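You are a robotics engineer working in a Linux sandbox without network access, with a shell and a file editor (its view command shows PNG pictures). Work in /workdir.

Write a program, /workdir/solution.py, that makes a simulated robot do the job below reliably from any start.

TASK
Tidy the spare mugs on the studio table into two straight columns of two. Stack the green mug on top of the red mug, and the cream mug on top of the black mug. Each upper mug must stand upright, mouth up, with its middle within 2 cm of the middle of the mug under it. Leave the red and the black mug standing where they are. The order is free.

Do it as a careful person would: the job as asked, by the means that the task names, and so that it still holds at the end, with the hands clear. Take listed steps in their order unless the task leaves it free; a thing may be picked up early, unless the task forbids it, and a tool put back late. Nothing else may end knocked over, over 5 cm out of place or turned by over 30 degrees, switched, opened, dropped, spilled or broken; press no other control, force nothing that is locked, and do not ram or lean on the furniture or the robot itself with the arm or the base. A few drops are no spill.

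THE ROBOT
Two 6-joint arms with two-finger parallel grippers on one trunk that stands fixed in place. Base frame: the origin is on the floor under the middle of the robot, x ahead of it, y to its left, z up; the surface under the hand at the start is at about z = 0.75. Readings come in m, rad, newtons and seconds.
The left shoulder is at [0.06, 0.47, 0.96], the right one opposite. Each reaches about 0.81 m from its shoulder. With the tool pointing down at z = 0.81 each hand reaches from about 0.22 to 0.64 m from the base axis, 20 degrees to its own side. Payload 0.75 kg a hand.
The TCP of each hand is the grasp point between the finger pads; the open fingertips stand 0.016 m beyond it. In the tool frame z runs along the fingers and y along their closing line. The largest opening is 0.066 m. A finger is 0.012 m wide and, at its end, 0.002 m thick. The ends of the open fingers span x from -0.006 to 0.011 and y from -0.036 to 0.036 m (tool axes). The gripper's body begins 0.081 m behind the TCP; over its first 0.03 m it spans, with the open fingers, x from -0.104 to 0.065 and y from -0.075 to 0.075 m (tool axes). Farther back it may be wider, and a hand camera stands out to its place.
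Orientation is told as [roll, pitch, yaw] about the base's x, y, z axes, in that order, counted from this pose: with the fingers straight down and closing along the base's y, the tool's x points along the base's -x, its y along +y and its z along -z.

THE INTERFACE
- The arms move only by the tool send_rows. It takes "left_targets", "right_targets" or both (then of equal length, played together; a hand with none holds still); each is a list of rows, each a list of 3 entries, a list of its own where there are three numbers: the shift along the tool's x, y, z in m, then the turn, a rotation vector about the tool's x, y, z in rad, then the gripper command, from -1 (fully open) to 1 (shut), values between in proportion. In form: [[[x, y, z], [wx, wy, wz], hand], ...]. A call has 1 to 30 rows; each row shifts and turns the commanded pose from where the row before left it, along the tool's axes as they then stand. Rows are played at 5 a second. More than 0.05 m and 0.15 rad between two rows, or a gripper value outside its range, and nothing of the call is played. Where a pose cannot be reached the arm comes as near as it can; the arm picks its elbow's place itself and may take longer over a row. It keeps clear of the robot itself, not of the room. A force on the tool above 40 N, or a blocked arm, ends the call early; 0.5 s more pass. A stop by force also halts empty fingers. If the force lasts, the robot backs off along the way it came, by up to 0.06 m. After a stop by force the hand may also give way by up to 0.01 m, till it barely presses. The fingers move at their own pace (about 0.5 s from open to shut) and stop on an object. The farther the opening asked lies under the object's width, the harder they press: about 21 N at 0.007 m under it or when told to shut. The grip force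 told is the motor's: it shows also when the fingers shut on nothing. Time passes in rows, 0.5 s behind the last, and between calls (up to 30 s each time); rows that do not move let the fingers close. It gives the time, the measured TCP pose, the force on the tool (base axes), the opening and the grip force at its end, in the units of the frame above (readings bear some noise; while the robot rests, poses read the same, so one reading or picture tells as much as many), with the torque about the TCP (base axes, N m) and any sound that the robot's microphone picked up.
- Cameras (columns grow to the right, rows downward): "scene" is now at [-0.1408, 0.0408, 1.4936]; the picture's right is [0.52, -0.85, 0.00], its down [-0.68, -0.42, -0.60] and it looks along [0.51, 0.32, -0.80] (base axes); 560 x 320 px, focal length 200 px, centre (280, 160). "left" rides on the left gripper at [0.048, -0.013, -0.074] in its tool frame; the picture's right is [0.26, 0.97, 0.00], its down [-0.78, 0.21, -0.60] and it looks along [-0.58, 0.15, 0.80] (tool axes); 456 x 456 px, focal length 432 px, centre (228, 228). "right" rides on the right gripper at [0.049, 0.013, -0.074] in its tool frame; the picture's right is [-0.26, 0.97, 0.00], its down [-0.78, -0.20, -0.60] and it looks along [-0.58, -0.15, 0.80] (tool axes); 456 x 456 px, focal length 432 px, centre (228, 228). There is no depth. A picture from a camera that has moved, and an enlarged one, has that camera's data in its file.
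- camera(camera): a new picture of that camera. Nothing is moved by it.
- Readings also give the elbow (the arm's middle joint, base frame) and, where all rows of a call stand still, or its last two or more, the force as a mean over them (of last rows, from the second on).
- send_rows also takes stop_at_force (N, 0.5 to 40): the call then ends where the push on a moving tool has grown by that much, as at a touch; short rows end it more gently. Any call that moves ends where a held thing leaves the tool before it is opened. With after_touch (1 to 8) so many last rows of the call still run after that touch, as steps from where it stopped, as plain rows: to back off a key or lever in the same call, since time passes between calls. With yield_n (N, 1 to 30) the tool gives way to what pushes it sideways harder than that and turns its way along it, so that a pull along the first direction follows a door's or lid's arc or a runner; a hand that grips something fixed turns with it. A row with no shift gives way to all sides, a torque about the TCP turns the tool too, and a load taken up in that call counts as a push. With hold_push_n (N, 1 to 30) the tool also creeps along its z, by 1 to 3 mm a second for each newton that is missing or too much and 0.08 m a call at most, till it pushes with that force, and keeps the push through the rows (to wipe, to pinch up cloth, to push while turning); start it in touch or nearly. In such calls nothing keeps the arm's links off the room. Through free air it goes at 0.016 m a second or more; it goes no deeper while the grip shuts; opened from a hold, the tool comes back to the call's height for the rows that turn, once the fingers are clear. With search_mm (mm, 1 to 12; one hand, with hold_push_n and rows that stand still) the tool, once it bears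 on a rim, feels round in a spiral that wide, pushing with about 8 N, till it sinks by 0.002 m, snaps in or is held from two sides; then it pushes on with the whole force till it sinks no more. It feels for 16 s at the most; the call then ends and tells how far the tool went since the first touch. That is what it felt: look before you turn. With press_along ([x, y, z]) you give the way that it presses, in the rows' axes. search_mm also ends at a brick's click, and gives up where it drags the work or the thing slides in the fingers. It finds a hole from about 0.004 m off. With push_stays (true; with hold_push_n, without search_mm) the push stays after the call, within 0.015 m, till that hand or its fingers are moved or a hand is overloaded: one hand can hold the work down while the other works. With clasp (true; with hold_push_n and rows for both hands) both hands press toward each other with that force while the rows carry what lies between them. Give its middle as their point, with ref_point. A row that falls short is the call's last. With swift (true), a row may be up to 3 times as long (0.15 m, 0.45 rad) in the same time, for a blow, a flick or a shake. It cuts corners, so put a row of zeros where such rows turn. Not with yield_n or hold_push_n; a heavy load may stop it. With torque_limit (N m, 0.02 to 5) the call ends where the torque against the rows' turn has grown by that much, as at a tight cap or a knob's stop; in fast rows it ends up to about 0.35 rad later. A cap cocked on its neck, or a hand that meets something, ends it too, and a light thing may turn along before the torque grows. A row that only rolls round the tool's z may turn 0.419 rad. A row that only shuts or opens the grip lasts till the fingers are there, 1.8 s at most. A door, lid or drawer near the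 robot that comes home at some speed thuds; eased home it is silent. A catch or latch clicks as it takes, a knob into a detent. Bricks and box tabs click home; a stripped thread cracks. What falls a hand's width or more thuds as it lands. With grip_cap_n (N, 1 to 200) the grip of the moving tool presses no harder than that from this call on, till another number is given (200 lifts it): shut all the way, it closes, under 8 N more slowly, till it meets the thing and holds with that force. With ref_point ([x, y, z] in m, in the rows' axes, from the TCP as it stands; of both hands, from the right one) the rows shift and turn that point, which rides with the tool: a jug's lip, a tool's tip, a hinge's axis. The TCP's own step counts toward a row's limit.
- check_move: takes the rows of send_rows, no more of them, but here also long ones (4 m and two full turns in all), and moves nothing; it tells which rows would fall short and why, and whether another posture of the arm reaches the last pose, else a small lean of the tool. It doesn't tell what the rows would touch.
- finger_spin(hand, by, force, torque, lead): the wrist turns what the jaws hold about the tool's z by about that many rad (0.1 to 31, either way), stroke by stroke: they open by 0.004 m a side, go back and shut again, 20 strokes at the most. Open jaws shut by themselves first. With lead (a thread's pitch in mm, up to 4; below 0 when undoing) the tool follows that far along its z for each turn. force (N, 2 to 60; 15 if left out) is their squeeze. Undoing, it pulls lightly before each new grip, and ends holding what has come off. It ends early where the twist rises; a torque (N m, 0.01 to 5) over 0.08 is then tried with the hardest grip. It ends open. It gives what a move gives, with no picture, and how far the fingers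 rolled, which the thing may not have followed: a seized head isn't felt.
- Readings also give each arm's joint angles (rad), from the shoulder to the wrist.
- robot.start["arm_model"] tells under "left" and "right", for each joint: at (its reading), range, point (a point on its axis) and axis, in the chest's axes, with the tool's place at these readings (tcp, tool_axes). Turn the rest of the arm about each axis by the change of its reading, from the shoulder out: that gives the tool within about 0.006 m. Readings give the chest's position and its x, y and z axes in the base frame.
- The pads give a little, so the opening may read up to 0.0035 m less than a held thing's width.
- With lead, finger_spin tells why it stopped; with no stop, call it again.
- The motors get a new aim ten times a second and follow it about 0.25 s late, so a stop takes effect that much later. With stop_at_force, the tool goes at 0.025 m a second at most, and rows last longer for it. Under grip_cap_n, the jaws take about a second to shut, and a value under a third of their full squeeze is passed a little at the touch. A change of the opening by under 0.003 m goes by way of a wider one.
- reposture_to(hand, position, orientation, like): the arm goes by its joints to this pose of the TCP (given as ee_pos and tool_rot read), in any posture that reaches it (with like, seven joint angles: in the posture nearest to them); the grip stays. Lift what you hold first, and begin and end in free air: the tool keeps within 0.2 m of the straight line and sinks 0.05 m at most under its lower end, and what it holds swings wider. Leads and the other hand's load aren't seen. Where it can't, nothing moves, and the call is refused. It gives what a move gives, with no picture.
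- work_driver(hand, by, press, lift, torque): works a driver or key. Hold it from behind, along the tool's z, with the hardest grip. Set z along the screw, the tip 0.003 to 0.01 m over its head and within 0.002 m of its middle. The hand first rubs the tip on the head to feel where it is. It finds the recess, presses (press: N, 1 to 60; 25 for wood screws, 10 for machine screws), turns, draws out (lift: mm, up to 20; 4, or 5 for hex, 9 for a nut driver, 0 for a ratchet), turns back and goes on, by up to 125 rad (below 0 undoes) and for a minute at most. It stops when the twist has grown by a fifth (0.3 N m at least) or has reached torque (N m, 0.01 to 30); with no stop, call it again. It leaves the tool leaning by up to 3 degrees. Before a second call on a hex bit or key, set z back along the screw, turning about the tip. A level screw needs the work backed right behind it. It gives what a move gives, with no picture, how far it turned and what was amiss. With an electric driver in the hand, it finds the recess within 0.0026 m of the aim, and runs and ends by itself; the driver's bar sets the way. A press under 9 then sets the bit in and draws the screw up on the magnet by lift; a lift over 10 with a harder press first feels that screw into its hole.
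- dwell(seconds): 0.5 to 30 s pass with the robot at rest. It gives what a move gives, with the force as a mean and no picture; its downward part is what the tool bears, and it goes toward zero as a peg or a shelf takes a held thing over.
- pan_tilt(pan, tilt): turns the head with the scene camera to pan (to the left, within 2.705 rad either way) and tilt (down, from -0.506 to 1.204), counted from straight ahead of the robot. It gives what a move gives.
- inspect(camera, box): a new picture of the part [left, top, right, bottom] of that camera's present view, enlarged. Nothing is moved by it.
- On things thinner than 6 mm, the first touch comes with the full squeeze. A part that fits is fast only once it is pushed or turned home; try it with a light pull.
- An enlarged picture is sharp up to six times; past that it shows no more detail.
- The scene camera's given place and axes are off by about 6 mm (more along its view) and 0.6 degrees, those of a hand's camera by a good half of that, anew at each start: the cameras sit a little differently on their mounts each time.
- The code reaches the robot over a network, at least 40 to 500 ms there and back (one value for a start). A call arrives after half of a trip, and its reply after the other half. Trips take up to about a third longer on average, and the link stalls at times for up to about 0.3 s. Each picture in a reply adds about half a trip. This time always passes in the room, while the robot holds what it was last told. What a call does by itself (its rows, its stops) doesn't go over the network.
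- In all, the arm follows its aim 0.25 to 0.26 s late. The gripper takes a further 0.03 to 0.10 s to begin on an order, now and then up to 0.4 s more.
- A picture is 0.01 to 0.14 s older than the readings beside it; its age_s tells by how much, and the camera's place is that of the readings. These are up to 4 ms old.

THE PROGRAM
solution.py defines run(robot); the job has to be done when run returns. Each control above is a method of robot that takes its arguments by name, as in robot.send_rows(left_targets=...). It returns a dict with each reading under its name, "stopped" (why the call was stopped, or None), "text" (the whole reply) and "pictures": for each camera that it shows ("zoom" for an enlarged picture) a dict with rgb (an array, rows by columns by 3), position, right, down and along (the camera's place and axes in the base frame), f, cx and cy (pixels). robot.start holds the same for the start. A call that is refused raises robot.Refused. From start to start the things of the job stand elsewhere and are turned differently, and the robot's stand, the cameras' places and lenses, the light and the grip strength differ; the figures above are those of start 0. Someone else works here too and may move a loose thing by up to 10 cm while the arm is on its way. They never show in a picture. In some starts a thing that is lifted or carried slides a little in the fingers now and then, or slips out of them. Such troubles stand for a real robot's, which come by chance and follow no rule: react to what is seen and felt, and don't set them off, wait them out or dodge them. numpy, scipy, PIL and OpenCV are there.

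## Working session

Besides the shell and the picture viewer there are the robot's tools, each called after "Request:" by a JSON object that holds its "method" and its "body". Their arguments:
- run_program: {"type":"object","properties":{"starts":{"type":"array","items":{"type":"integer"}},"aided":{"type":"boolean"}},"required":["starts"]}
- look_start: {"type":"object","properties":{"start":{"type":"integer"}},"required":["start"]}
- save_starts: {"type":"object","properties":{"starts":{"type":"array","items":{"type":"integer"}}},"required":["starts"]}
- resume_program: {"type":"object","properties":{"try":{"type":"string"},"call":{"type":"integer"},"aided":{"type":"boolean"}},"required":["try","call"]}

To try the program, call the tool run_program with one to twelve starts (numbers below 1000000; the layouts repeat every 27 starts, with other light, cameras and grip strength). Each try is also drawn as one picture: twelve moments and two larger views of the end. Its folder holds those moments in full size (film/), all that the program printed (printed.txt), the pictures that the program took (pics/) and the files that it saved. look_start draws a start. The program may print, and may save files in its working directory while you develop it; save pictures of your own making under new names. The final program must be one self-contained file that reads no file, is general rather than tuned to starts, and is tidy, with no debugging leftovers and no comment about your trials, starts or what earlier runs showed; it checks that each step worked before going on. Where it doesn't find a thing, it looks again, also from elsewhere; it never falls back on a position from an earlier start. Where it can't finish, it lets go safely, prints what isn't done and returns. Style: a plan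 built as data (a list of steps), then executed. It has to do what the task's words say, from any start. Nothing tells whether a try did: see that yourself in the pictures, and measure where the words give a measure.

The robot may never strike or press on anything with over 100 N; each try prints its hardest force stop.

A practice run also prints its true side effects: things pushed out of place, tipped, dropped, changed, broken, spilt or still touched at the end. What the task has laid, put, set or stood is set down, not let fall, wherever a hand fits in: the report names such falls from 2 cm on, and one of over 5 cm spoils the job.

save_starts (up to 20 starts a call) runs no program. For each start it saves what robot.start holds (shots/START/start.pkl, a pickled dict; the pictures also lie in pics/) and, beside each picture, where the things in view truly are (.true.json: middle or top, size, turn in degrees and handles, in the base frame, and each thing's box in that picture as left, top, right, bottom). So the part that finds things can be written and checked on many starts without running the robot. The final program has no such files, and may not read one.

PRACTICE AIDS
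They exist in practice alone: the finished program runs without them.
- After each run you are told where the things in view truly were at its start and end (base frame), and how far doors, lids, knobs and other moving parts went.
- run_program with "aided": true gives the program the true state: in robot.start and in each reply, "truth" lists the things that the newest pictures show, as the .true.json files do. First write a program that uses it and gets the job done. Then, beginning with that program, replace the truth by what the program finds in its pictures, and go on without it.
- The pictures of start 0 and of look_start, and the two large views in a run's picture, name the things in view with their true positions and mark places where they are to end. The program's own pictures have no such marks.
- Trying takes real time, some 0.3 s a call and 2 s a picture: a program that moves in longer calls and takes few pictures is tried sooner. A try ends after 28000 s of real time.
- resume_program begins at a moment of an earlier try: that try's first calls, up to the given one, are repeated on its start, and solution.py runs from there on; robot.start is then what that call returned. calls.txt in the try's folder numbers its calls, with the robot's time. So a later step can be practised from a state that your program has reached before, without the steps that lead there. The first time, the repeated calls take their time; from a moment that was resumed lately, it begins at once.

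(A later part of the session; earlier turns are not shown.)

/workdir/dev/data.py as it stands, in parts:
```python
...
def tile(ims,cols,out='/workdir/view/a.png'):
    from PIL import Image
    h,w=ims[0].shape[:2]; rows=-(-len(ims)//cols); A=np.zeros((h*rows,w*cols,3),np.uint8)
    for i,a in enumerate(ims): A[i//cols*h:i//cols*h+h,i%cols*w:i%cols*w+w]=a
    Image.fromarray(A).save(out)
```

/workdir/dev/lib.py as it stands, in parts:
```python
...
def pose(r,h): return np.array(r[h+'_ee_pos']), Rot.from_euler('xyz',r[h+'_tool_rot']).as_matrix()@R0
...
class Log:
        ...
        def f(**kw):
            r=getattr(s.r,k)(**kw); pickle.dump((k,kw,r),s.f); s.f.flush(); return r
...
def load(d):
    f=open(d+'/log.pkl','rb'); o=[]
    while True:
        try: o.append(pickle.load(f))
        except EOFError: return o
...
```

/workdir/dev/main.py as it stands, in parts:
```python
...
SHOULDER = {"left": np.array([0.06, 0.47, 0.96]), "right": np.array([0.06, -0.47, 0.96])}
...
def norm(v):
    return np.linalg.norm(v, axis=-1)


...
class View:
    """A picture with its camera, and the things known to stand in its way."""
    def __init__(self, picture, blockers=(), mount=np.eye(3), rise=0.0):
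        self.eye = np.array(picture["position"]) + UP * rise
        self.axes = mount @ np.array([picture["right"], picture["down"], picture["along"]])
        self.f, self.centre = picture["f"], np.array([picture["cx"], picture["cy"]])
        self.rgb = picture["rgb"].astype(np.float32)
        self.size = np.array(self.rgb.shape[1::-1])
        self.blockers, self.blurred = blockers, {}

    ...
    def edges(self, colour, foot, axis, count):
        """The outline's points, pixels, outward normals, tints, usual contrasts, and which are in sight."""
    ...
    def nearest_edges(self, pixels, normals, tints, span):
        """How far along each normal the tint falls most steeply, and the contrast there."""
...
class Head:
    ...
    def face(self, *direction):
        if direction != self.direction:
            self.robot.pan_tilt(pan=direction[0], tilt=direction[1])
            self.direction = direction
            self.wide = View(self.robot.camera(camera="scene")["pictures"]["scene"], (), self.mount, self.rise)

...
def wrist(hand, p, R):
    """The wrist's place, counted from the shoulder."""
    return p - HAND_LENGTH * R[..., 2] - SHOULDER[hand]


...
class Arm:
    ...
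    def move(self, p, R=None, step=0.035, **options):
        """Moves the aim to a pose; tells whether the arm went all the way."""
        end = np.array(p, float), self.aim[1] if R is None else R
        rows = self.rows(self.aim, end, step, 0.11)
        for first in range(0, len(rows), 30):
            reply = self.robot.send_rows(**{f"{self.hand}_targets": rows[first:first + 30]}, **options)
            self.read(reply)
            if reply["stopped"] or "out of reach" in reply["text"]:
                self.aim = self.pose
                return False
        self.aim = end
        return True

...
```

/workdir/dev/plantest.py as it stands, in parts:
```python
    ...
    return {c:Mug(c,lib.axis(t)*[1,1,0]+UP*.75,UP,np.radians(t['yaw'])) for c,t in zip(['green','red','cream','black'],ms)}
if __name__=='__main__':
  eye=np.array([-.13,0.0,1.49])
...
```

Request:
{"method": "run_program", "body": {"starts": [0,1,2], "aided": true}}

```text
start 0: the program ran to its end; ended at 490 s after 548 calls; force stops 6, the hardest at 40 N; side effects: mug tipped; mug was pushed out of place; picture: runs/009_start0/film.png
truly, at the start (base frame, m): mug middle [0.418, 0.353, 0.797], turned -90.0 degrees; mug middle [0.331, 0.093, 0.797], turned -6.0 degrees; mug middle [0.273, -0.116, 0.797], turned -90.0 degrees; mug middle [0.404, -0.036, 0.797], turned 57.0 degrees; guest boom swivel middle [0.504, 0.221, 0.847], turned to -0.0 degrees (shut 0.0, open 40.0); host boom swivel middle [0.514, -0.137, 0.847], turned to -0.0 degrees (shut 0.0, open 40.0); sticky notes middle [0.53, 0.335, 0.755], turned -84.0 degrees; highlighter middle [0.502, 0.469, 0.758], turned 8.0 degrees; index card middle [0.53, 0.05, 0.75], its own corners [[0.489, 0.111,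 0.75], [0.495, -0.016, 0.75], [0.571, -0.012, 0.75], [0.565, 0.115, 0.75]], 100% lying open; guest boom arm middle [0.76, 0.266, 0.948], turned to -0.0 degrees (shut 0.0, open 45.0); marker pen middle [0.56, 0.46, 0.758], turned -5.0 degrees; highlighter cap middle [0.496, 0.516, 0.759], turned 8.0 degrees; binder clip middle [0.51, -0.24, 0.758], turned -70.0 degrees
truly, at the end (base frame, m): mug middle [0.331, 0.098, 0.889], turned 12.0 degrees; mug middle [0.331, 0.093, 0.797], turned -6.0 degrees; mug middle [0.37, -0.086, 0.874], turned 139.0 degrees; mug middle [0.388, -0.071, 0.798], turned 117.0 degrees; host boom swivel middle [0.514, -0.137, 0.847], turned to -0.0 degrees (shut 0.0, open 40.0); binder clip middle [0.51, -0.24, 0.758], turned -70.0 degrees; index card middle [0.53, 0.05, 0.75], its own corners [[0.489, 0.111, 0.75], [0.495, -0.016, 0.75], [0.571, -0.012, 0.75], [0.565, 0.115, 0.75]], 100% lying open; pen middle [0.58, -0.31, 0.755], turned -86.0 degrees; host boom arm middle [0.766, -0.155, 0.939], turned to -0.0 degrees (shut 0.0, open 45.0); highlighter middle [0.502, 0.469, 0.758], turned 8.0 degrees; guest boom swivel middle [0.504, 0.221, 0.847], turned to -0.0 degrees (shut 0.0, open 40.0); highlighter cap middle [0.496, 0.516, 0.759], turned 8.0 degrees; dial middle [0.38, 0.68, 0.798], turned to 0.0 degrees (shut 0.0, open 355.0); kitchen timer middle [0.38, 0.68, 0.767], turned -80.0 degrees; sponge middle [0.51, 0.6, 0.766]; sticky notes middle [0.53, 0.335, 0.755], turned -84.0 degrees
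truly, parts that move: guest boom swivel turns from 0 (shut) to 40 (open) degrees: -0 at the start, -0 to -0 on the way, -0 at the end; host boom swivel turns from 0 (shut) to 40 (open) degrees: -0 at the start, -0 to -0 on the way, -0 at the end; guest boom arm turns from 0 (shut) to 45 (open) degrees: -0 at the start, -0 to -0 on the way, -0 at the end; dial turns from 0 (shut) to 355 (open) degrees: 0 at the start, 0 to 0 on the way, 0 at the end; guest fader slides from 0 (shut) to 60 (open) mm: 60 at the start, 60 to 60 on the way, 60 at the end; guest mute button slides from 0 (shut) to 2 (open) mm: -0 at the start, -0 to -0 on the way, -0 at the end; guest gain knob turns from 0 (shut) to 270 (open) degrees: 135 at the start, 135 to 135 on the way, 135 at the end; host fader slides from 0 (shut) to 60 (open) mm: 60 at the start, 60 to 60 on the way, 60 at the end
Setback: the cream mug does not stand straight on the black one.
Setback: the cream mug does not come to rest.
Setback: the cream mug does not come to rest.
Setback: the cream mug does not come to rest.
Setback: the cream mug does not come to rest.
Setback: the cream mug does not come to rest.
Setback: the cream mug does not come to rest.
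Setback: the cream mug does not come to rest.
green on red: done
cream on black: NOT done

start 1: the program ran to its end; ended at 364 s after 409 calls; force stops 0; side effects: none; picture: runs/009_start1/film.png
truly, at the start (base frame, m): mug middle [0.344, 0.164, 0.797], turned -90.0 degrees; mug middle [0.236, 0.062, 0.797], turned -107.0 degrees; mug middle [0.37, -0.298, 0.797], turned -90.0 degrees; mug middle [0.325, -0.099, 0.797], turned 63.0 degrees; guest boom swivel middle [0.454, 0.171, 0.847], turned to -0.0 degrees (shut 0.0, open 40.0); host boom swivel middle [0.464, -0.187, 0.847], turned to -0.0 degrees (shut 0.0, open 40.0); binder clip middle [0.46, -0.29, 0.758], turned -70.0 degrees; index card middle [0.48, 0.0, 0.75], its own corners [[0.439, 0.061, 0.75], [0.445, -0.065, 0.75], [0.521, -0.062, 0.75], [0.515, 0.065, 0.75]], 100% lying open; sticky notes middle [0.48, 0.285, 0.755], turned -84.0 degrees; pen middle [0.53, -0.36, 0.755], turned -86.0 degrees; host boom arm middle [0.716, -0.205, 0.939], turned to -0.0 degrees (shut 0.0, open 45.0); guest boom arm middle [0.71, 0.216, 0.948], turned to -0.0 degrees (shut 0.0, open 45.0); memory card middle [0.446, -0.452, 0.751], turned -98.0 degrees; highlighter middle [0.452, 0.419, 0.758], turned 8.0 degrees; marker pen middle [0.51, 0.41, 0.758], turned -5.0 degrees; memory card middle [0.441, -0.497, 0.751], turned -78.0 degrees
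truly, at the end (base frame, m): mug middle [0.233, 0.077, 0.889], turned -111.0 degrees; mug middle [0.232, 0.078, 0.797], turned -114.0 degrees; mug middle [0.324, -0.099, 0.889], turned 66.0 degrees; mug middle [0.325, -0.099, 0.797], turned 64.0 degrees; dial middle [0.33, 0.63, 0.798], turned to 0.0 degrees (shut 0.0, open 355.0); guest gain knob middle [0.363, -0.635, 0.789], turned to 135.0 degrees (shut 0.0, open 270.0); guest fader middle [0.29, -0.635, 0.788], slid to 0.06 (shut 0.0, open 0.06); guest mute button middle [0.322, -0.635, 0.783], slid to -0.0 (shut 0.0, open 0.002); host gain knob middle [0.363, -0.685, 0.789], turned to 135.0 degrees (shut 0.0, open 270.0); kitchen timer middle [0.33, 0.63, 0.767], turned -80.0 degrees; host fader middle [0.29, -0.685, 0.788], slid to 0.06 (shut 0.0, open 0.06); host mute button middle [0.322, -0.685, 0.783], slid to -0.0 (shut 0.0, open 0.002); sponge middle [0.46, 0.55, 0.766]; lid middle [0.52, 0.86, 0.96], turned -70.0 degrees; jingle button middle [0.322, -0.735, 0.783], slid to -0.0 (shut 0.0, open 0.002); recording console cord middle [0.454, -0.584, 0.758]
truly, parts that move: guest boom swivel turns from 0 (shut) to 40 (open) degrees: -0 at the start, -0 to -0 on the way, -0 at the end; host boom swivel turns from 0 (shut) to 40 (open) degrees: -0 at the start, -0 to -0 on the way, -0 at the end; host boom arm turns from 0 (shut) to 45 (open) degrees: -0 at the start, -0 to -0 on the way, -0 at the end; guest boom arm turns from 0 (shut) to 45 (open) degrees: -0 at the start, -0 to -0 on the way, -0 at the end; dial turns from 0 (shut) to 355 (open) degrees: 0 at the start, 0 to 0 on the way, 0 at the end; guest gain knob turns from 0 (shut) to 270 (open) degrees: 135 at the start, 135 to 135 on the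 way, 135 at the end; guest fader slides from 0 (shut) to 60 (open) mm: 60 at the start, 60 to 60 on the way, 60 at the end; host fader slides from 0 (shut) to 60 (open) mm: 60 at the start, 60 to 60 on the way, 60 at the end
Setback: the green mug is not between the fingers.
Setback: the green mug does not stand straight on the red one.
Setback: the green mug does not come to rest.
Setback: the green mug does not stand straight on the red one.
Setback: the green mug does not come to rest.
Setback: the green mug is not between the fingers.
Setback: no standing red mug is in sight.
green on red: done
cream on black: done

start 2: the program ran to its end; ended at 375 s after 463 calls; force stops 2, the hardest at 40 N; side effects: mug tipped; picture: runs/009_start2/film.png
truly, at the start (base frame, m): mug middle [0.387, 0.394, 0.797], turned -90.0 degrees; mug middle [0.315, 0.174, 0.797], turned 114.0 degrees; mug middle [0.323, -0.36, 0.797], turned -90.0 degrees; mug middle [0.351, -0.083, 0.797], turned 159.0 degrees; guest boom swivel middle [0.504, 0.221, 0.847], turned to -0.0 degrees (shut 0.0, open 40.0); host boom swivel middle [0.514, -0.137, 0.847], turned to -0.0 degrees (shut 0.0, open 40.0); index card middle [0.53, 0.05, 0.75], its own corners [[0.489, 0.111, 0.75], [0.495, -0.015, 0.75], [0.571, -0.011, 0.75], [0.565, 0.115, 0.75]], 100% lying open; sticky notes middle [0.53, 0.335, 0.755], turned -84.0 degrees; binder clip middle [0.51, -0.24, 0.758], turned -70.0 degrees; highlighter middle [0.502, 0.469, 0.758], turned 8.0 degrees
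truly, at the end (base frame, m): mug middle [0.323, 0.176, 0.889], turned 88.0 degrees; mug middle [0.315, 0.175, 0.797], turned 114.0 degrees; mug middle [0.347, -0.098, 0.876], turned 147.0 degrees; mug middle [0.357, -0.086, 0.797], turned 152.0 degrees; guest gain knob middle [0.413, -0.585, 0.789], turned to 135.0 degrees (shut 0.0, open 270.0); guest mute button middle [0.372, -0.585, 0.783], slid to -0.0 (shut 0.0, open 0.002); host gain knob middle [0.413, -0.635, 0.789], turned to 135.0 degrees (shut 0.0, open 270.0); dial middle [0.38, 0.68, 0.798], turned to 0.0 degrees (shut 0.0, open 355.0); host mute button middle [0.372, -0.635, 0.783], slid to -0.0 (shut 0.0, open 0.002); jingle button middle [0.372, -0.685, 0.783], slid to -0.0 (shut 0.0, open 0.002); kitchen timer middle [0.38, 0.68, 0.767], turned -80.0 degrees; memory card middle [0.405, -0.75, 0.796], turned -90.0 degrees; headphone volume knob middle [0.35, -0.75, 0.789], turned to 135.0 degrees (shut 0.0, open 270.0); sponge middle [0.51, 0.6, 0.766]; recording console cord middle [0.504, -0.534, 0.758]; highlighter cap middle [0.496, 0.516, 0.759], turned 8.0 degrees
truly, parts that move: guest boom swivel turns from 0 (shut) to 40 (open) degrees: -0 at the start, -0 to -0 on the way, -0 at the end; host boom swivel turns from 0 (shut) to 40 (open) degrees: -0 at the start, -0 to -0 on the way, -0 at the end; dial turns from 0 (shut) to 355 (open) degrees: 0 at the start, 0 to 0 on the way, 0 at the end; guest gain knob turns from 0 (shut) to 270 (open) degrees: 135 at the start, 135 to 135 on the way, 135 at the end; music fader slides from 0 (shut) to 60 (open) mm: 0 at the start, 0 to 0 on the way, 0 at the end; host fader slides from 0 (shut) to 60 (open) mm: 60 at the start, 60 to 60 on the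 way, 60 at the end; host gain knob turns from 0 (shut) to 270 (open) degrees: 135 at the start, 135 to 135 on the way, 135 at the end; guest fader slides from 0 (shut) to 60 (open) mm: 60 at the start, 60 to 60 on the way, 60 at the end
Setback: the cream mug does not stand straight on the black one.
Setback: the cream mug does not come to rest.
Setback: the cream mug does not come to rest.
Setback: no standing cream or black mug is in sight.
Setback: no standing cream or black mug is in sight.
Setback: no standing cream or black mug is in sight.
Setback: no standing cream or black mug is in sight.
Setback: no standing cream or black mug is in sight.
green on red: done
cream on black: NOT done
```

```bash
cd /workdir; head -75 runs/009_start0/out.txt | cut -c1-175
```

```text
   survey green [ 106.9  274.6  -91.9] tilt 0.3 yaws -90 -7 T mid[ 105.7  276.8  -91.5] tilt 0 -90.0 -6.0
   survey cream [-121.5  -46.1  -90.7] tilt 0.3 yaws -90 57 T mid[-120.8  -45.4  -91.5] tilt 0 -90.0 57.0
== choose_grasp green red t=8
   left cost 1.4 spot -90 lean 10 twist 20
== approach green red t=8
   offset [   1.5   -2.5    3.4] skew [ 0.2 -0.5]
== grip green red t=17
   confirm 0.85 [  -2.3   -0.8   -0.8]
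   confirm 0.92 [  -4.0   -0.2   -0.6]
   w 0.0047 T mid[ 106.0  273.8  -90.5] tilt 3
== lift green red t=24
   w 0.0041 T mid[ 101.0  277.8   23.5] tilt 5
== carry green red t=27
   see foot [  28.1   81.4   44.0] ax [8.1 0.2] q0.98 mid [  34.8   81.8   43.5] T mid[  30.3   80.1   45.5] tilt 8 lag [   1.5   -0.2    4.4] F [ 0. -2.  2.]
== seat green red t=39
   see foot [  -0.3    1.0   29.3] ax [-0.8 -0.3] q0.97 mid [  -0.9    0.8   29.3] T mid[  -2.7    0.1   32.5] tilt 1 lag [   2.2    2.0   -0.8] F [-9. 16. -5.]
   see foot [  -0.2   -0.3   15.8] ax [ 0. -0.] q0.97 mid [  -0.0   -0.2   15.8] T mid[  -2.7   -0.9   18.5] tilt 0 lag [   1.4   -1.6    3.1] F [ 0. -0.  2.]
   see foot [  -0.2   -0.2   15.7] ax [ 0. -0.] q0.97 mid [  -0.0   -0.2   15.7] T mid[  -2.7   -0.9   18.5] tilt 0 lag [   1.4   -1.6    3.1] F [ 0. -0.  2.]
   see foot [   0.2    0.3    8.5] ax [ 0.  -0.1] q0.96 mid [   0.3    0.3    8.5] T mid[  -1.7   -0.9   11.5] tilt 0 lag [   1.4   -1.2    3.3] F [-1. -2.  2.]
   see foot [   0.4    1.2    4.8] ax [ 0.2 -0.1] q0.91 mid [   0.7    1.2    4.8] T mid[  -1.7    0.1    8.5] tilt 0 lag [   1.5   -0.5    3.4] F [-0. -2.  2.]
   see foot [  -0.7    0.5    2.4] ax [0.5 0.1] q0.97 mid [  -0.2    0.7    2.4] T mid[  -1.7    0.1    5.5] tilt 0 lag [   1.6   -0.7    3.2] F [ 0. -1.  3.]
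   see foot [   1.2    0.3   -1.9] ax [-0.1  0.2] q0.97 mid [   1.2    0.6   -1.9] T mid[  -1.7   -0.9    1.5] tilt 0 lag [   2.1   -0.9    2.5] F [-0. -2.  4.]
   see foot [   1.6    0.4   -1.8] ax [-0.3  0.2] q0.98 mid [   1.5    0.6   -1.8] T mid[  -0.7    0.1   -0.5] tilt 0 lag [   3.1   -0.8    4.6] F [ 1. -2.  4.]
== release green red t=46
   w 0.0298 T mid[   0.3   -0.9    0.5] tilt 1
== verify green red t=50
   survey green [  -0.3    0.3    0.1] tilt 0.9 yaws 13 0 T mid[   0.3   -0.9    0.5] tilt 1 12.0 -6.0
   survey cream [-121.6  -46.0  -90.8] tilt 0.3 yaws -90 57 T mid[-120.8  -45.4  -91.5] tilt 0 -90.0 57.0
== choose_grasp cream black t=54
   right cost 1.3 spot -160 lean 10 twist 0
== approach cream black t=54
   offset [   4.7    5.0    3.5] skew [0.1 2.9]
== grip cream black t=65
   confirm 0.70 [   1.2   -4.3   -0.0]
   confirm 0.67 [   1.6   -6.1   -0.2]
   w 0.0050 T mid[-122.1  -33.5  -90.5] tilt 0
== lift cream black t=73
   w 0.0040 T mid[-121.1  -40.6   19.5] tilt 6
== carry cream black t=76
   see foot [-103.3  -32.3   40.1] ax [10.5 -1.6] q0.97 mid [ -94.6  -33.7   39.3] T mid[ -94.7  -34.3   37.5] tilt 11 lag [  -0.8    0.2  -10.9] F [14. 16. -2.]
== seat cream black t=91
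   see foot [   0.7   -1.0   29.3] ax [0.1 0.3] q0.96 mid [   1.0   -0.8   29.3] T mid[   1.6   -1.4   28.5] tilt 1 lag [  -2.7   -0.7   -0.1] F [-16. -18.  -8.]
   see foot [  -0.8   -0.4   16.1] ax [ 0.1 -0.1] q0.95 mid [  -0.5   -0.5   16.1] T mid[   0.6   -1.4   14.5] tilt 0 lag [  -0.5   -0.3    4.8] F [2. 2. 4.]
   see foot [  -0.8   -0.5   15.9] ax [ 0.1 -0.1] q0.97 mid [  -0.5   -0.5   15.9] T mid[   0.6   -1.4   14.5] tilt 0 lag [  -0.5   -0.3    4.8] F [2. 2. 4.]
   see foot [   1.1    0.8    7.6] ax [ 0.2 -0.1] q0.92 mid [   1.4    0.7    7.6] T mid[   1.6    0.6    6.5] tilt 0 lag [  -0.2    0.2    4.9] F [2. 2. 4.]
   see foot [   0.7    0.8    5.0] ax [ 0.1 -0.2] q0.92 mid [   1.0    0.7    5.0] T mid[   1.6    0.6    3.5] tilt 0 lag [  -0.1    0.3    5.1] F [3. 2. 3.]
   see foot [  -0.5    0.6   -0.5] ax [ 2.2 -0.2] q0.82 mid [   1.5    0.5   -0.5] T mid[   1.6    0.6    0.5] tilt 0 lag [  -0.2    0.2    5.9] F [2. 3. 4.]
   see foot [  -0.1    1.2    2.0] ax [ 0.4 -0.2] q0.91 mid [   0.3    1.0    2.0] T mid[   1.6    0.6   -0.5] tilt 0 lag [  -0.1    0.6    7.8] F [4. 2. 8.]
== release cream black t=96
   w 0.0296 T mid[  -0.4   -0.4    0.5] tilt 0
== verify cream black t=101
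   survey green [   0.4    0.3    0.1] tilt 0.8 yaws 13 0 T mid[   0.3   -0.9    0.5] tilt 1 12.0 -6.0
   survey cream [  -6.9    1.0   11.1] tilt 0.6 yaws -2 57 T mid[  -0.4   -0.4    0.5] tilt 0 66.0 57.0
>> Setback: the cream mug does not stand straight on the black one.
   survey green [   0.5    0.2    0.1] tilt 0.8 yaws 13 0 T mid[   0.3   -0.9    0.5] tilt 1 12.0 -6.0
   survey cream [ -12.8    1.9   17.6] tilt 0.2 yaws 73 57 T mid[  -0.4   -0.4    0.5] tilt 0 66.0 57.0
== choose_grasp cream black t=105
   right cost 0.5 spot -130 lean -5 twist 0
== approach cream black t=105
   offset [   4.7   -4.2    3.3] skew [1.2 1.6]
== grip cream black t=112
   confirm 0.68 [  -0.3    1.7    1.5]
   confirm 0.83 [  -0.7    0.6    1.1]
   w 0.0055 T mid[   0.4   -2.3   -0.5] tilt 4
== lift cream black t=120
   w 0.0052 T mid[   0.4   -2.2    7.5] tilt 2
== carry cream black t=121
   see foot [ -18.8   -9.9   38.6] ax [-0.2  0.9] q0.93 mid [ -17.1   -9.5   38.5] T mid[   0.8   -3.4   19.5] tilt 1 lag [  -0.4   -0.3  -19.4] F [18. 19. -2.]
== seat cream black t=126
   see foot [   2.4    0.4   28.0] ax [-0.3 -0.1] q0.97 mid [   3.1    0.3   28.0] T mid[  15.5   -1.2   10.5] tilt 0 lag [  -2.2   -1.2   -0.3] F [-13. -15.  -4.]
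   see foot [   2.8    2.1   22.3] ax [-0.8 -0.9] q0.98 mid [   3.1    1.3   22.2] T mid[  14.5   -0.2    3.5] tilt 1 lag [   8.7    4.9   23.0] F [14. 13. 21.]
   see foot [  -0.7    0.4   20.3] ax [-0.3 -0.3] q0.92 mid [  -0.0    0.1   20.3] T mid[  10.3   -1.1    3.5] tilt 0 lag [   4.9    4.8   27.3] F [-11. -13.  15.]
   see foot [  -1.2    0.3   21.3] ax [ 0.1 -0.4] q0.90 mid [  -0.2   -0.1   21.3] T mid[  10.9   -1.4    3.5] tilt 0 lag [   4.7    6.7   35.4] F [-15. -15.  21.]
      STOP stopped in row 2 (right hand): the force on the tool passed its limit at 40 N (the readings are from after the stop); the commanded pose is now the measured one 
   see foot [   3.0    3.9   17.8] ax [-1.2 -6.5] q0.82 mid [   2.9   -1.6   17.5] T mid[   6.5   -1.6    2.5] tilt 7 lag [   0.0    0.0    0.0] F [-5. -0. -8.]
```

```bash
cd /workdir/dev; cat > fits.py <<'EOF'
"""Draws logged fits: python3 fits.py run colour first count [zoom]"""
from data import *
import main, cv2
from main import *
def draw(v,m,z=2,size=None):
    im=cv2.resize(v.rgb.astype(np.uint8),None,fx=z,fy=z,interpolation=cv2.INTER_CUBIC)
    if m is not None:
        pts,pix,nor,tints,usual,seen=v.edges(m.colour,m.foot,m.axis,48)
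        miss,con=v.nearest_edges(pix,nor,tints,2.5); st=np.clip(con/(0.35*usual)-.15,0,1)*(abs(miss)<1)
        for q,a,s in zip(pix,st,seen):
            cv2.circle(im,tuple((q*z*8-4).astype(int)),10,(0,0,255) if not s else (0,255,255) if a>.3 else (255,0,255),-1,cv2.LINE_AA,3)
    return im
def logged(run):
    pic=None; step=None
    for k,kw,r in lib.load('/workdir/runs/'+run):
        if k=='note' and kw[0]=='fit': yield step,pic,kw
        elif k=='note': step=kw
        elif r.get('pictures'): pic=list(r['pictures'].values())[0]
if __name__=='__main__':
    run,col,a,n=sys.argv[1],sys.argv[2],int(sys.argv[3]),int(sys.argv[4]); ims=[]
    F=[f for f in logged(run) if f[2][1]==col]
    for i,(step,pic,kw) in enumerate(F):
        if a<=i<a+n:
            print(i,step,kw[2] and kw[2][0],np.round(kw[3],2)); v=View(pic)
            im=draw(v,None); w=im.shape[1]; ims.append(cv2.resize(im[:,(w-im.shape[0])//2:(w+im.shape[0])//2],(500,500),interpolation=cv2.INTER_AREA))
    tile(ims,min(n,3))
EOF
python3 fits.py 009_start0 cream 9 6
```

```text
9 ('seat', 'cream', 'black') [ 0.3914 -0.0546  0.8407] [0.82 0.82]
10 ('seat', 'cream', 'black') [ 0.3918 -0.054   0.8432] [0.91 0.83]
11 ('verify', 'cream', 'black') [ 0.3939 -0.055   0.84  ] [0.95 0.82]
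12 ('verify', 'cream', 'black') [ 0.3915 -0.0547  0.8418] [0.94 0.85]
13 ('approach', 'cream', 'black') [ 0.3922 -0.0645  0.8438] [0.76 0.75]
14 ('carry', 'cream', 'black') [ 0.3855 -0.0666  0.8628] [0.93 0.84]
```

View /workdir/view/a.png

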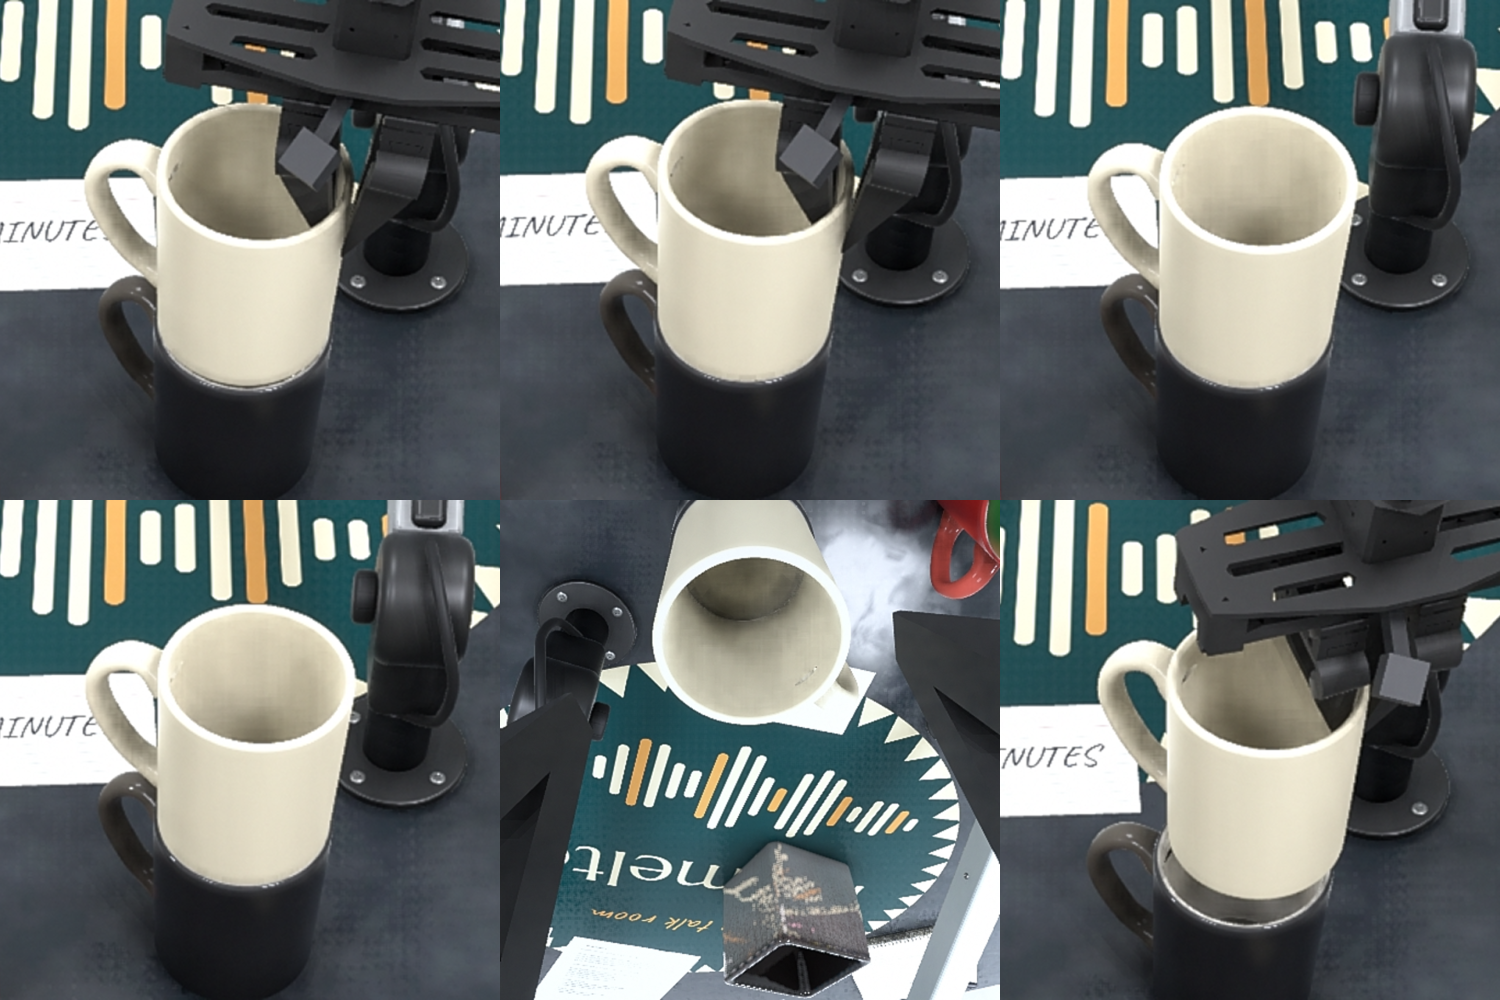

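```bash
cd /workdir; sed -n 1,200p runs/009_start1/out.txt | cut -c1-165 | head -64; echo; grep -n -A22 "grip cream" runs/009_start2/out.txt | head -30 | cut -c1-165
```

```text
   survey green [ 103.5  102.7  -91.1] tilt 0.0 yaws -90 -105 T mid[ 102.5  102.8  -91.5] tilt 0 -90.0 -107.0
   survey cream [  50.6 -164.6  -88.7] tilt 0.3 yaws -90 63 T mid[  53.5 -163.4  -91.5] tilt 0 -90.0 63.0
== choose_grasp green red t=7
   left cost 0.8 spot 170 lean -5 twist 0
== approach green red t=7
   offset [  -7.8   -2.6    3.0] skew [-0.1  1.4]
== grip green red t=14
   confirm 0.04 [  -2.4   -3.3   -0.8]
>> Setback: the green mug is not between the fingers.
      nofit green [0.03 0.03]
      nofit green [0.06 0.13]
   survey green [ 114.8   32.3  -91.1] tilt 0.1 yaws -92 -107 T mid[ 113.8   32.8  -91.5] tilt 0 -94.0 -107.0
   survey cream [  50.9 -164.7  -89.1] tilt 0.3 yaws -90 62 T mid[  53.5 -163.4  -91.5] tilt 0 -90.0 63.0
== choose_grasp green red t=25
   left cost 0.7 spot 170 lean -5 twist 0
== approach green red t=25
   offset [  -7.4   -2.6    3.0] skew [0.  1.5]
== grip green red t=32
   confirm 0.80 [   1.0   -0.2   -0.8]
   confirm 0.91 [   0.6   -0.8   -0.2]
   w 0.0047 T mid[ 113.1   35.6  -91.5] tilt 0
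== lift green red t=40
   w 0.0050 T mid[ 110.1   41.6   19.5] tilt 4
== carry green red t=43
   see foot [  90.5   35.0   47.5] ax [-0.8 -0.9] q0.77 mid [  89.8   34.2   47.5] T mid[  89.8   34.3   47.5] tilt 1 lag [   0.5    0.0  -13.0] F [ 12. -14.  -1.]
== seat green red t=48
   see foot [   1.1    2.9   27.6] ax [-0.9 -0.7] q0.82 mid [   0.4    2.3   27.6] T mid[   0.2    2.2   28.5] tilt 1 lag [  -0.1    0.9  -12.2] F [ 10. -16.  -4.]
   see foot [  -0.3    1.0   15.8] ax [-0.   0.2] q0.84 mid [  -0.3    1.2   15.8] T mid[  -0.8    1.2   16.5] tilt 0 lag [  -2.2    0.2    2.7] F [-5.  7. -2.]
   see foot [  -0.7    2.5   14.2] ax [ 0.2 -0.2] q0.84 mid [  -0.4    2.3   14.2] T mid[  -0.8    2.2   15.5] tilt 0 lag [  -2.2    0.2    2.7] F [-5.  7. -2.]
   see foot [   0.7   -2.1    6.3] ax [-0.3  0.2] q0.79 mid [   0.6   -2.0    6.3] T mid[   0.2   -1.8    7.5] tilt 0 lag [   0.0    0.1   -4.7] F [ 3. -6. -4.]
   see foot [  -1.5    3.1    5.3] ax [ 0.4 -0.7] q0.81 mid [  -1.0    2.4    5.2] T mid[  -1.8    2.2    7.5] tilt 1 lag [  -2.3    4.1  -13.2] F [ 0. -3. -9.]
   see foot [   2.7   -4.6   10.6] ax [-0.7  0.9] q0.80 mid [   2.2   -3.9   10.6] T mid[   1.2   -3.8   11.5] tilt 1 lag [   1.0    1.5  -10.0] F [  6. -10.  -5.]
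   see foot [   2.9   -5.8   10.1] ax [-0.9  1.2] q0.79 mid [   2.3   -4.8   10.1] T mid[   2.2   -4.8   11.5] tilt 1 lag [   1.0    0.8   -8.0] F [  6. -10.  -1.]
   see foot [   3.0   -5.8    8.0] ax [-1.   1.4] q0.81 mid [   2.4   -4.7    8.0] T mid[   1.2   -4.8    9.5] tilt 2 lag [   0.9    0.8   -6.5] F [  6. -11.  -1.]
   see foot [   3.0   -6.0    6.9] ax [-1.1  1.6] q0.79 mid [   2.2   -4.8    6.9] T mid[   1.2   -4.8    8.5] tilt 2 lag [   0.9    0.6   -4.9] F [ 5. -8. -0.]
   see foot [   2.4   -6.2    5.4] ax [-1.2  1.7] q0.78 mid [   1.5   -4.8    5.3] T mid[   1.2   -4.8    6.5] tilt 2 lag [   0.3    0.6   -3.6] F [ 6. -7.  0.]
   see foot [   3.4   -7.6    4.5] ax [-1.3  2. ] q0.80 mid [   2.4   -6.0    4.5] T mid[   1.2   -5.8    6.5] tilt 2 lag [   0.6   -0.3   -0.7] F [ 3. -5.  1.]
== release green red t=65
   w 0.0298 T mid[  -0.8    3.2    3.5] tilt 15
== verify green red t=68
   survey green [   3.5   -8.2    1.8] tilt 14.8 yaws -112 -107 T mid[  -0.8    3.2    3.5] tilt 15 -114.0 -107.0
   survey cream [  50.9 -164.7  -89.1] tilt 0.3 yaws -90 62 T mid[  53.5 -163.4  -91.5] tilt 0 -90.0 63.0
>> Setback: the green mug does not stand straight on the red one.
   survey green [   3.6   -8.1    1.5] tilt 14.8 yaws -112 -107 T mid[  -0.8    3.2    3.5] tilt 15 -114.0 -107.0
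   survey cream [  50.9 -164.7  -89.1] tilt 0.3 yaws -90 62 T mid[  53.5 -163.4  -91.5] tilt 0 -90.0 63.0
== choose_grasp green red t=72
   left cost 0.3 spot 170 lean 0 twist 0
== approach green red t=72
   offset [  -7.7   -3.8    4.4] skew [0. 1.]
== grip green red t=78
   confirm 0.75 [   1.2   -0.3   -0.4]
   confirm 0.59 [   1.1   -0.2   -0.1]
   w 0.0044 T mid[  -0.9    3.2    3.5] tilt 15
== lift green red t=86
   w 0.0042 T mid[  -2.2    5.0   21.5] tilt 11
== carry green red t=87
   see foot [   4.3   -0.2   47.2] ax [-1.4 -1. ] q0.87 mid [   2.8   -1.2   47.1] T mid[   3.9   -5.3   47.5] tilt 2 lag [   1.4   -0.1    5.9] F [ 0. -1.  2.]
== seat green red t=92
   see foot [  -1.7    0.7   26.3] ax [ 0.2 -0.5] q0.86 mid [  -1.5    0.3   26.3] T mid[  -2.1    0.7   26.5] tilt 0 lag [   0.2   -0.1    4.0] F [ 2. -4.  2.]
   see foot [   0.0   -0.2   17.1] ax [-0.1  0.4] q0.86 mid [  -0.1    0.1   17.1] T mid[  -0.1   -0.3   18.5] tilt 0 lag [  -0.1    0.3    4.9] F [ 0. -2.  4.]
   see foot [   0.1   -0.2   16.8] ax [-0.1  0.4] q0.85 mid [   0.1    0.1   16.8] T mid[  -0.1   -0.3   18.5] tilt 0 lag [  -0.1    0.3    4.9] F [ 0. -2.  4.]
   see foot [  -2.0   -0.8    1.3] ax [3.2 0.7] q0.82 mid [   0.7   -0.3    1.2] T mid[  -0.1   -0.3    9.5] tilt 0 lag [   0.4   -0.2    4.9] F [-0. -1.  4.]
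   see foot [  -2.0   -0.6    2.0] ax [2.2 0.7] q0.77 mid [  -0.1   -0.0    2.0] T mid[  -1.1   -0.3   15.5] tilt 3 lag [   0.2    0.8  -11.5] F [  8. -14.  -5.]
   see foot [   2.3    0.6   21.9] ax [-5.6 -1.6] q0.82 mid [  -2.3   -0.7   21.7] T mid[  -3.1   -0.3   22.5] tilt 6 lag [  -1.9    2.6  -10.3] F [-0.  2. -6.]

34:== grip cream black t=70
35-   confirm 0.84 [   0.0    2.0   -0.3]
36-   confirm 0.80 [  -0.7    2.1   -0.0]
37-   w 0.0045 T mid[ -44.9 -251.5  -91.5] tilt 0
38-== lift cream black t=78
39-   w 0.0035 T mid[ -54.2 -255.5   27.5] tilt 4
40-== carry cream black t=80
41-   see foot [ -21.7  -90.2   47.0] ax [ 2.2 -1.9] q0.94 mid [ -19.8  -91.8   47.0] T mid[ -16.8  -93.5   45.5] tilt 3 lag [   0.3   -0.1    3.7] F [2. 2. 3.]
42-== seat cream black t=91
43-   see foot [   0.2   -1.7   28.5] ax [0.  0.6] q0.83 mid [   0.5   -1.2   28.5] T mid[   3.4   -2.2   25.5] tilt 1 lag [  -0.4   -1.2   -2.7] F [-14. -19.  -8.]
44-   see foot [  -2.7   -0.9   12.2] ax [0.5 0.3] q0.86 mid [  -2.1   -0.6   12.2] T mid[   0.4   -2.2    9.5] tilt 1 lag [  -1.5   -2.1   -8.0] F [ -8. -11.  -6.]
45-   see foot [  -1.0    1.4   16.3] ax [ 0.2 -0.1] q0.86 mid [  -0.7    1.3   16.3] T mid[   2.4   -0.2   13.5] tilt 1 lag [  -2.0   -1.0   -7.9] F [-11. -14.  -8.
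46-   see foot [  -0.9    1.4   16.2] ax [ 0.2 -0.1] q0.86 mid [  -0.5    1.3   16.2] T mid[   2.4   -0.2   13.5] tilt 1 lag [  -2.0   -1.0   -7.9] F [-11. -14.  -8.
47-   see foot [  -2.0    0.3    0.1] ax [ 3.6 -0.7] q0.82 mid [   1.2   -0.3    0.0] T mid[   3.4   -1.2    3.5] tilt 0 lag [  -1.2    1.7   -3.9] F [ 7. 10.  1.]
48-   see foot [   1.8   -1.4   13.2] ax [-3.6  0.9] q0.86 mid [  -1.0   -0.6   13.1] T mid[   0.3   -0.2    9.5] tilt 3 lag [  -0.6   -1.1  -22.0] F [ 7. 11. -8.]
49-   see foot [   2.6    1.2    7.7] ax [-0.4 -0.2] q0.83 mid [   2.5    1.0    7.7] T mid[   4.5    1.1    4.5] tilt 0 lag [   0.6    1.4    4.3] F [3. 4. 3.]
50-   see foot [   3.2    1.4    7.1] ax [-0.5  0.2] q0.84 mid [   3.0    1.6    7.1] T mid[   4.5    1.1    2.5] tilt 0 lag [   1.3    1.9    6.2] F [11. 14. 12.]
51-   see foot [   4.4    2.1    7.2] ax [-0.7  0.4] q0.82 mid [   4.0    2.5    7.2] T mid[   4.3    1.8    2.5] tilt 0 lag [   2.3    2.7    9.2] F [12. 16. 14.]
52-   see foot [   5.1    2.7    7.2] ax [-1.   0.4] q0.81 mid [   4.4    3.1    7.2] T mid[   5.3    1.8    1.5] tilt 1 lag [   2.7    3.3   12.1] F [11. 15. 16.]
53-   see foot [   5.2    3.0    7.4] ax [-1.2  0.4] q0.80 mid [   4.4    3.4    7.4] T mid[   5.2    1.5    1.5] tilt 1 lag [   2.8    3.5   15.1] F [11. 15. 18.]
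54-   see foot [   4.7    3.8    2.5] ax [ 0.7 -0. ] q0.75 mid [   5.5    3.8    2.5] T mid[   5.4    2.8   -0.5] tilt 1 lag [   3.3    3.9   18.0] F [10. 15. 19.]
55-== release cream black t=113
56-   w 0.0294 T mid[  -1.7   -0.2   -1.5] tilt 8
--
67:== grip cream black t=130
68-   confirm 0.66 [  -0.4    0.8   -1.4]
69-   confirm 0.82 [  -0.6    1.3   -0.3]
70-   w 0.0054 T mid[  -0.7   -2.2   -0.5] tilt 7
71-== lift cream black t=139
72-   w 0.0054 T mid[  -3.7   -6.2   11.5] tilt 5
```

```bash
cd /workdir/dev; python3 - <<'EOF'
import pickle, numpy as np, lib, glob
from main import *
s=pickle.load(open('../shots/0/start.pkl','rb'))
m=s['arm_model']['left']
for k,v in m.items():
    if k=='joints':
        for j in v: print(j)
    else: print(k,v)
for i in range(0,12):
    s=pickle.load(open(f'../shots/{i}/start.pkl','rb')); o=[]
    for h in SHOULDER:
        p,R=lib.pose(s,h); c=s['pictures'][h]; o+=[R.T@(c['position']-p),R.T@c['along'],round(c['f'])]
    print(i,s['chest position'],*o)
# reach at 'out of reach'
for d in sorted(glob.glob('/workdir/runs/00[789]*')):
    for k,kw,r in lib.load(d):
        if k=='send_rows' and 'out of reach' in r['text']:
            h=[x for x in kw if 'targets' in x][0].split('_')[0]; print(d[14:],h,round(float(norm(wrist(h,*lib.pose(r,h)))),4),np.round(r[h+'_joint angles'],2),r['text'][:330].replace('\n',' ') if 'start22' in d else ''); break
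EOF
```

```text
at [0.60214, 0.12078, 0.00017, 1.46503, -0.00052, 1.56661, 0.60074]
range [[-3.05433, 3.05433], [-1.81514, 1.22173], [0.0, 0.0], [0.03491, 3.10669], [-3.05433, 3.05433], [-1.8326, 2.19911], [-3.05433, 3.05433]]
point [[0.06, 0.47, -0.048], [0.06, 0.47, 0.0], [0.06, 0.47, 0.0], [0.1385, 0.416, 0.2906], [0.3033, 0.3028, 0.2876], [0.3857, 0.2461, 0.2861], [0.3848, 0.2468, 0.1814]]
axis [[0.0, 0.0, -1.0], [0.5664, 0.8241, 0.0], [0.0, 0.0, 0.0], [0.5664, 0.8241, 0.0], [-0.824, 0.5664, 0.015], [0.5664, 0.8241, 0.0006], [0.0085, -0.0066, 0.9999]]
slides [False, False, False, False, False, False, False]
tcp [0.3841, 0.2474, 0.0864]
tool_axes [[-1.0, 0.0007, 0.0077], [0.0007, 1.0, 0.0066], [-0.0077, 0.0066, -0.9999]]
0 [-0.0002, -0.0001, 0.9599] [ 0.0492 -0.0127 -0.073 ] [-0.5767  0.1516  0.8028] 432 [ 0.0476  0.0136 -0.0742] [-0.5768 -0.1537  0.8023] 432
1 [0.0001, -0.0001, 0.9599] [ 0.0489 -0.0134 -0.0732] [-0.5758  0.1526  0.8032] 432 [ 0.0484  0.0139 -0.0747] [-0.5768 -0.1531  0.8024] 432
2 [-0.0001, -0.0002, 0.96] [ 0.0495 -0.0127 -0.0733] [-0.5768  0.1534  0.8023] 432 [ 0.0477  0.013  -0.0743] [-0.5765 -0.1529  0.8027] 432
3 [0.0001, 0.0001, 0.9602] [ 0.048  -0.013  -0.0736] [-0.5751  0.1523  0.8038] 432 [ 0.0491  0.0123 -0.0745] [-0.5765 -0.1519  0.8029] 432
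4 [0.0001, 0.0001, 0.96] [ 0.0493 -0.0129 -0.073 ] [-0.5754  0.1531  0.8034] 432 [ 0.0477  0.0136 -0.0745] [-0.5763 -0.1531  0.8027] 432
5 [0.0002, 0.0002, 0.96] [ 0.0479 -0.0134 -0.0735] [-0.5758  0.1539  0.803 ] 432 [ 0.0495  0.0124 -0.0744] [-0.5755 -0.1522  0.8036] 432
6 [0.0, 0.0001, 0.96] [ 0.0487 -0.0125 -0.0735] [-0.5769  0.152   0.8026] 432 [ 0.0475  0.0128 -0.0742] [-0.5766 -0.152   0.8027] 432
7 [0.0002, 0.0, 0.96] [ 0.0483 -0.0124 -0.0733] [-0.5751  0.1521  0.8038] 432 [ 0.0483  0.0119 -0.0743] [-0.577  -0.1533  0.8022] 432
8 [0.0001, 0.0001, 0.9599] [ 0.0477 -0.0117 -0.0717] [-0.578   0.1519  0.8017] 432 [ 0.0479  0.0119 -0.0746] [-0.5777 -0.1535  0.8017] 432
9 [-0.0001, 0.0001, 0.9602] [ 0.0477 -0.0122 -0.0731] [-0.5757  0.1552  0.8028] 432 [ 0.049   0.0115 -0.0743] [-0.5762 -0.1509  0.8033] 432
10 [0.0003, -0.0, 0.96] [ 0.0486 -0.014  -0.0729] [-0.5768  0.1516  0.8027] 432 [ 0.0495  0.0138 -0.0747] [-0.5753 -0.1545  0.8032] 432
11 [0.0, 0.0001, 0.9601] [ 0.0488 -0.0135 -0.0731] [-0.5752  0.1534  0.8035] 432 [ 0.0484  0.0138 -0.0744] [-0.5753 -0.1544  0.8033] 432
007_start7 right 0.6057 [ 1.02  0.94  0.    0.26 -0.02  1.6   0.06] 
008_start22 right 0.606 [ 0.5   0.92  0.    0.24 -0.22  2.09  1.98] clock: 53.2 left_ee_pos: [0.3221, 0.4378, 1.0607] left_tool_rot: [-0.003, 0.009, 0.002] left_wrist_force: [9.0, -2.7, 1.7] left_ft_torque: [-0.02, -0.35, 0.06] left_gripper_width: 0.0661 left_grip_force: 0.1 left_joint angles: [0.119, -0.309, 0.0, 1.89, 0.005, 1.569, 0.12] left_elbow: [0.027, 0.4743, 1.2656] right_ee_pos: [0.539
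008_start4 left 0.6055 [0.87 0.9  0.   0.26 0.   1.99 1.43] 
009_start0 right 0.6055 [ 0.87  0.88  0.    0.26 -0.1   2.08 -0.01] 
```

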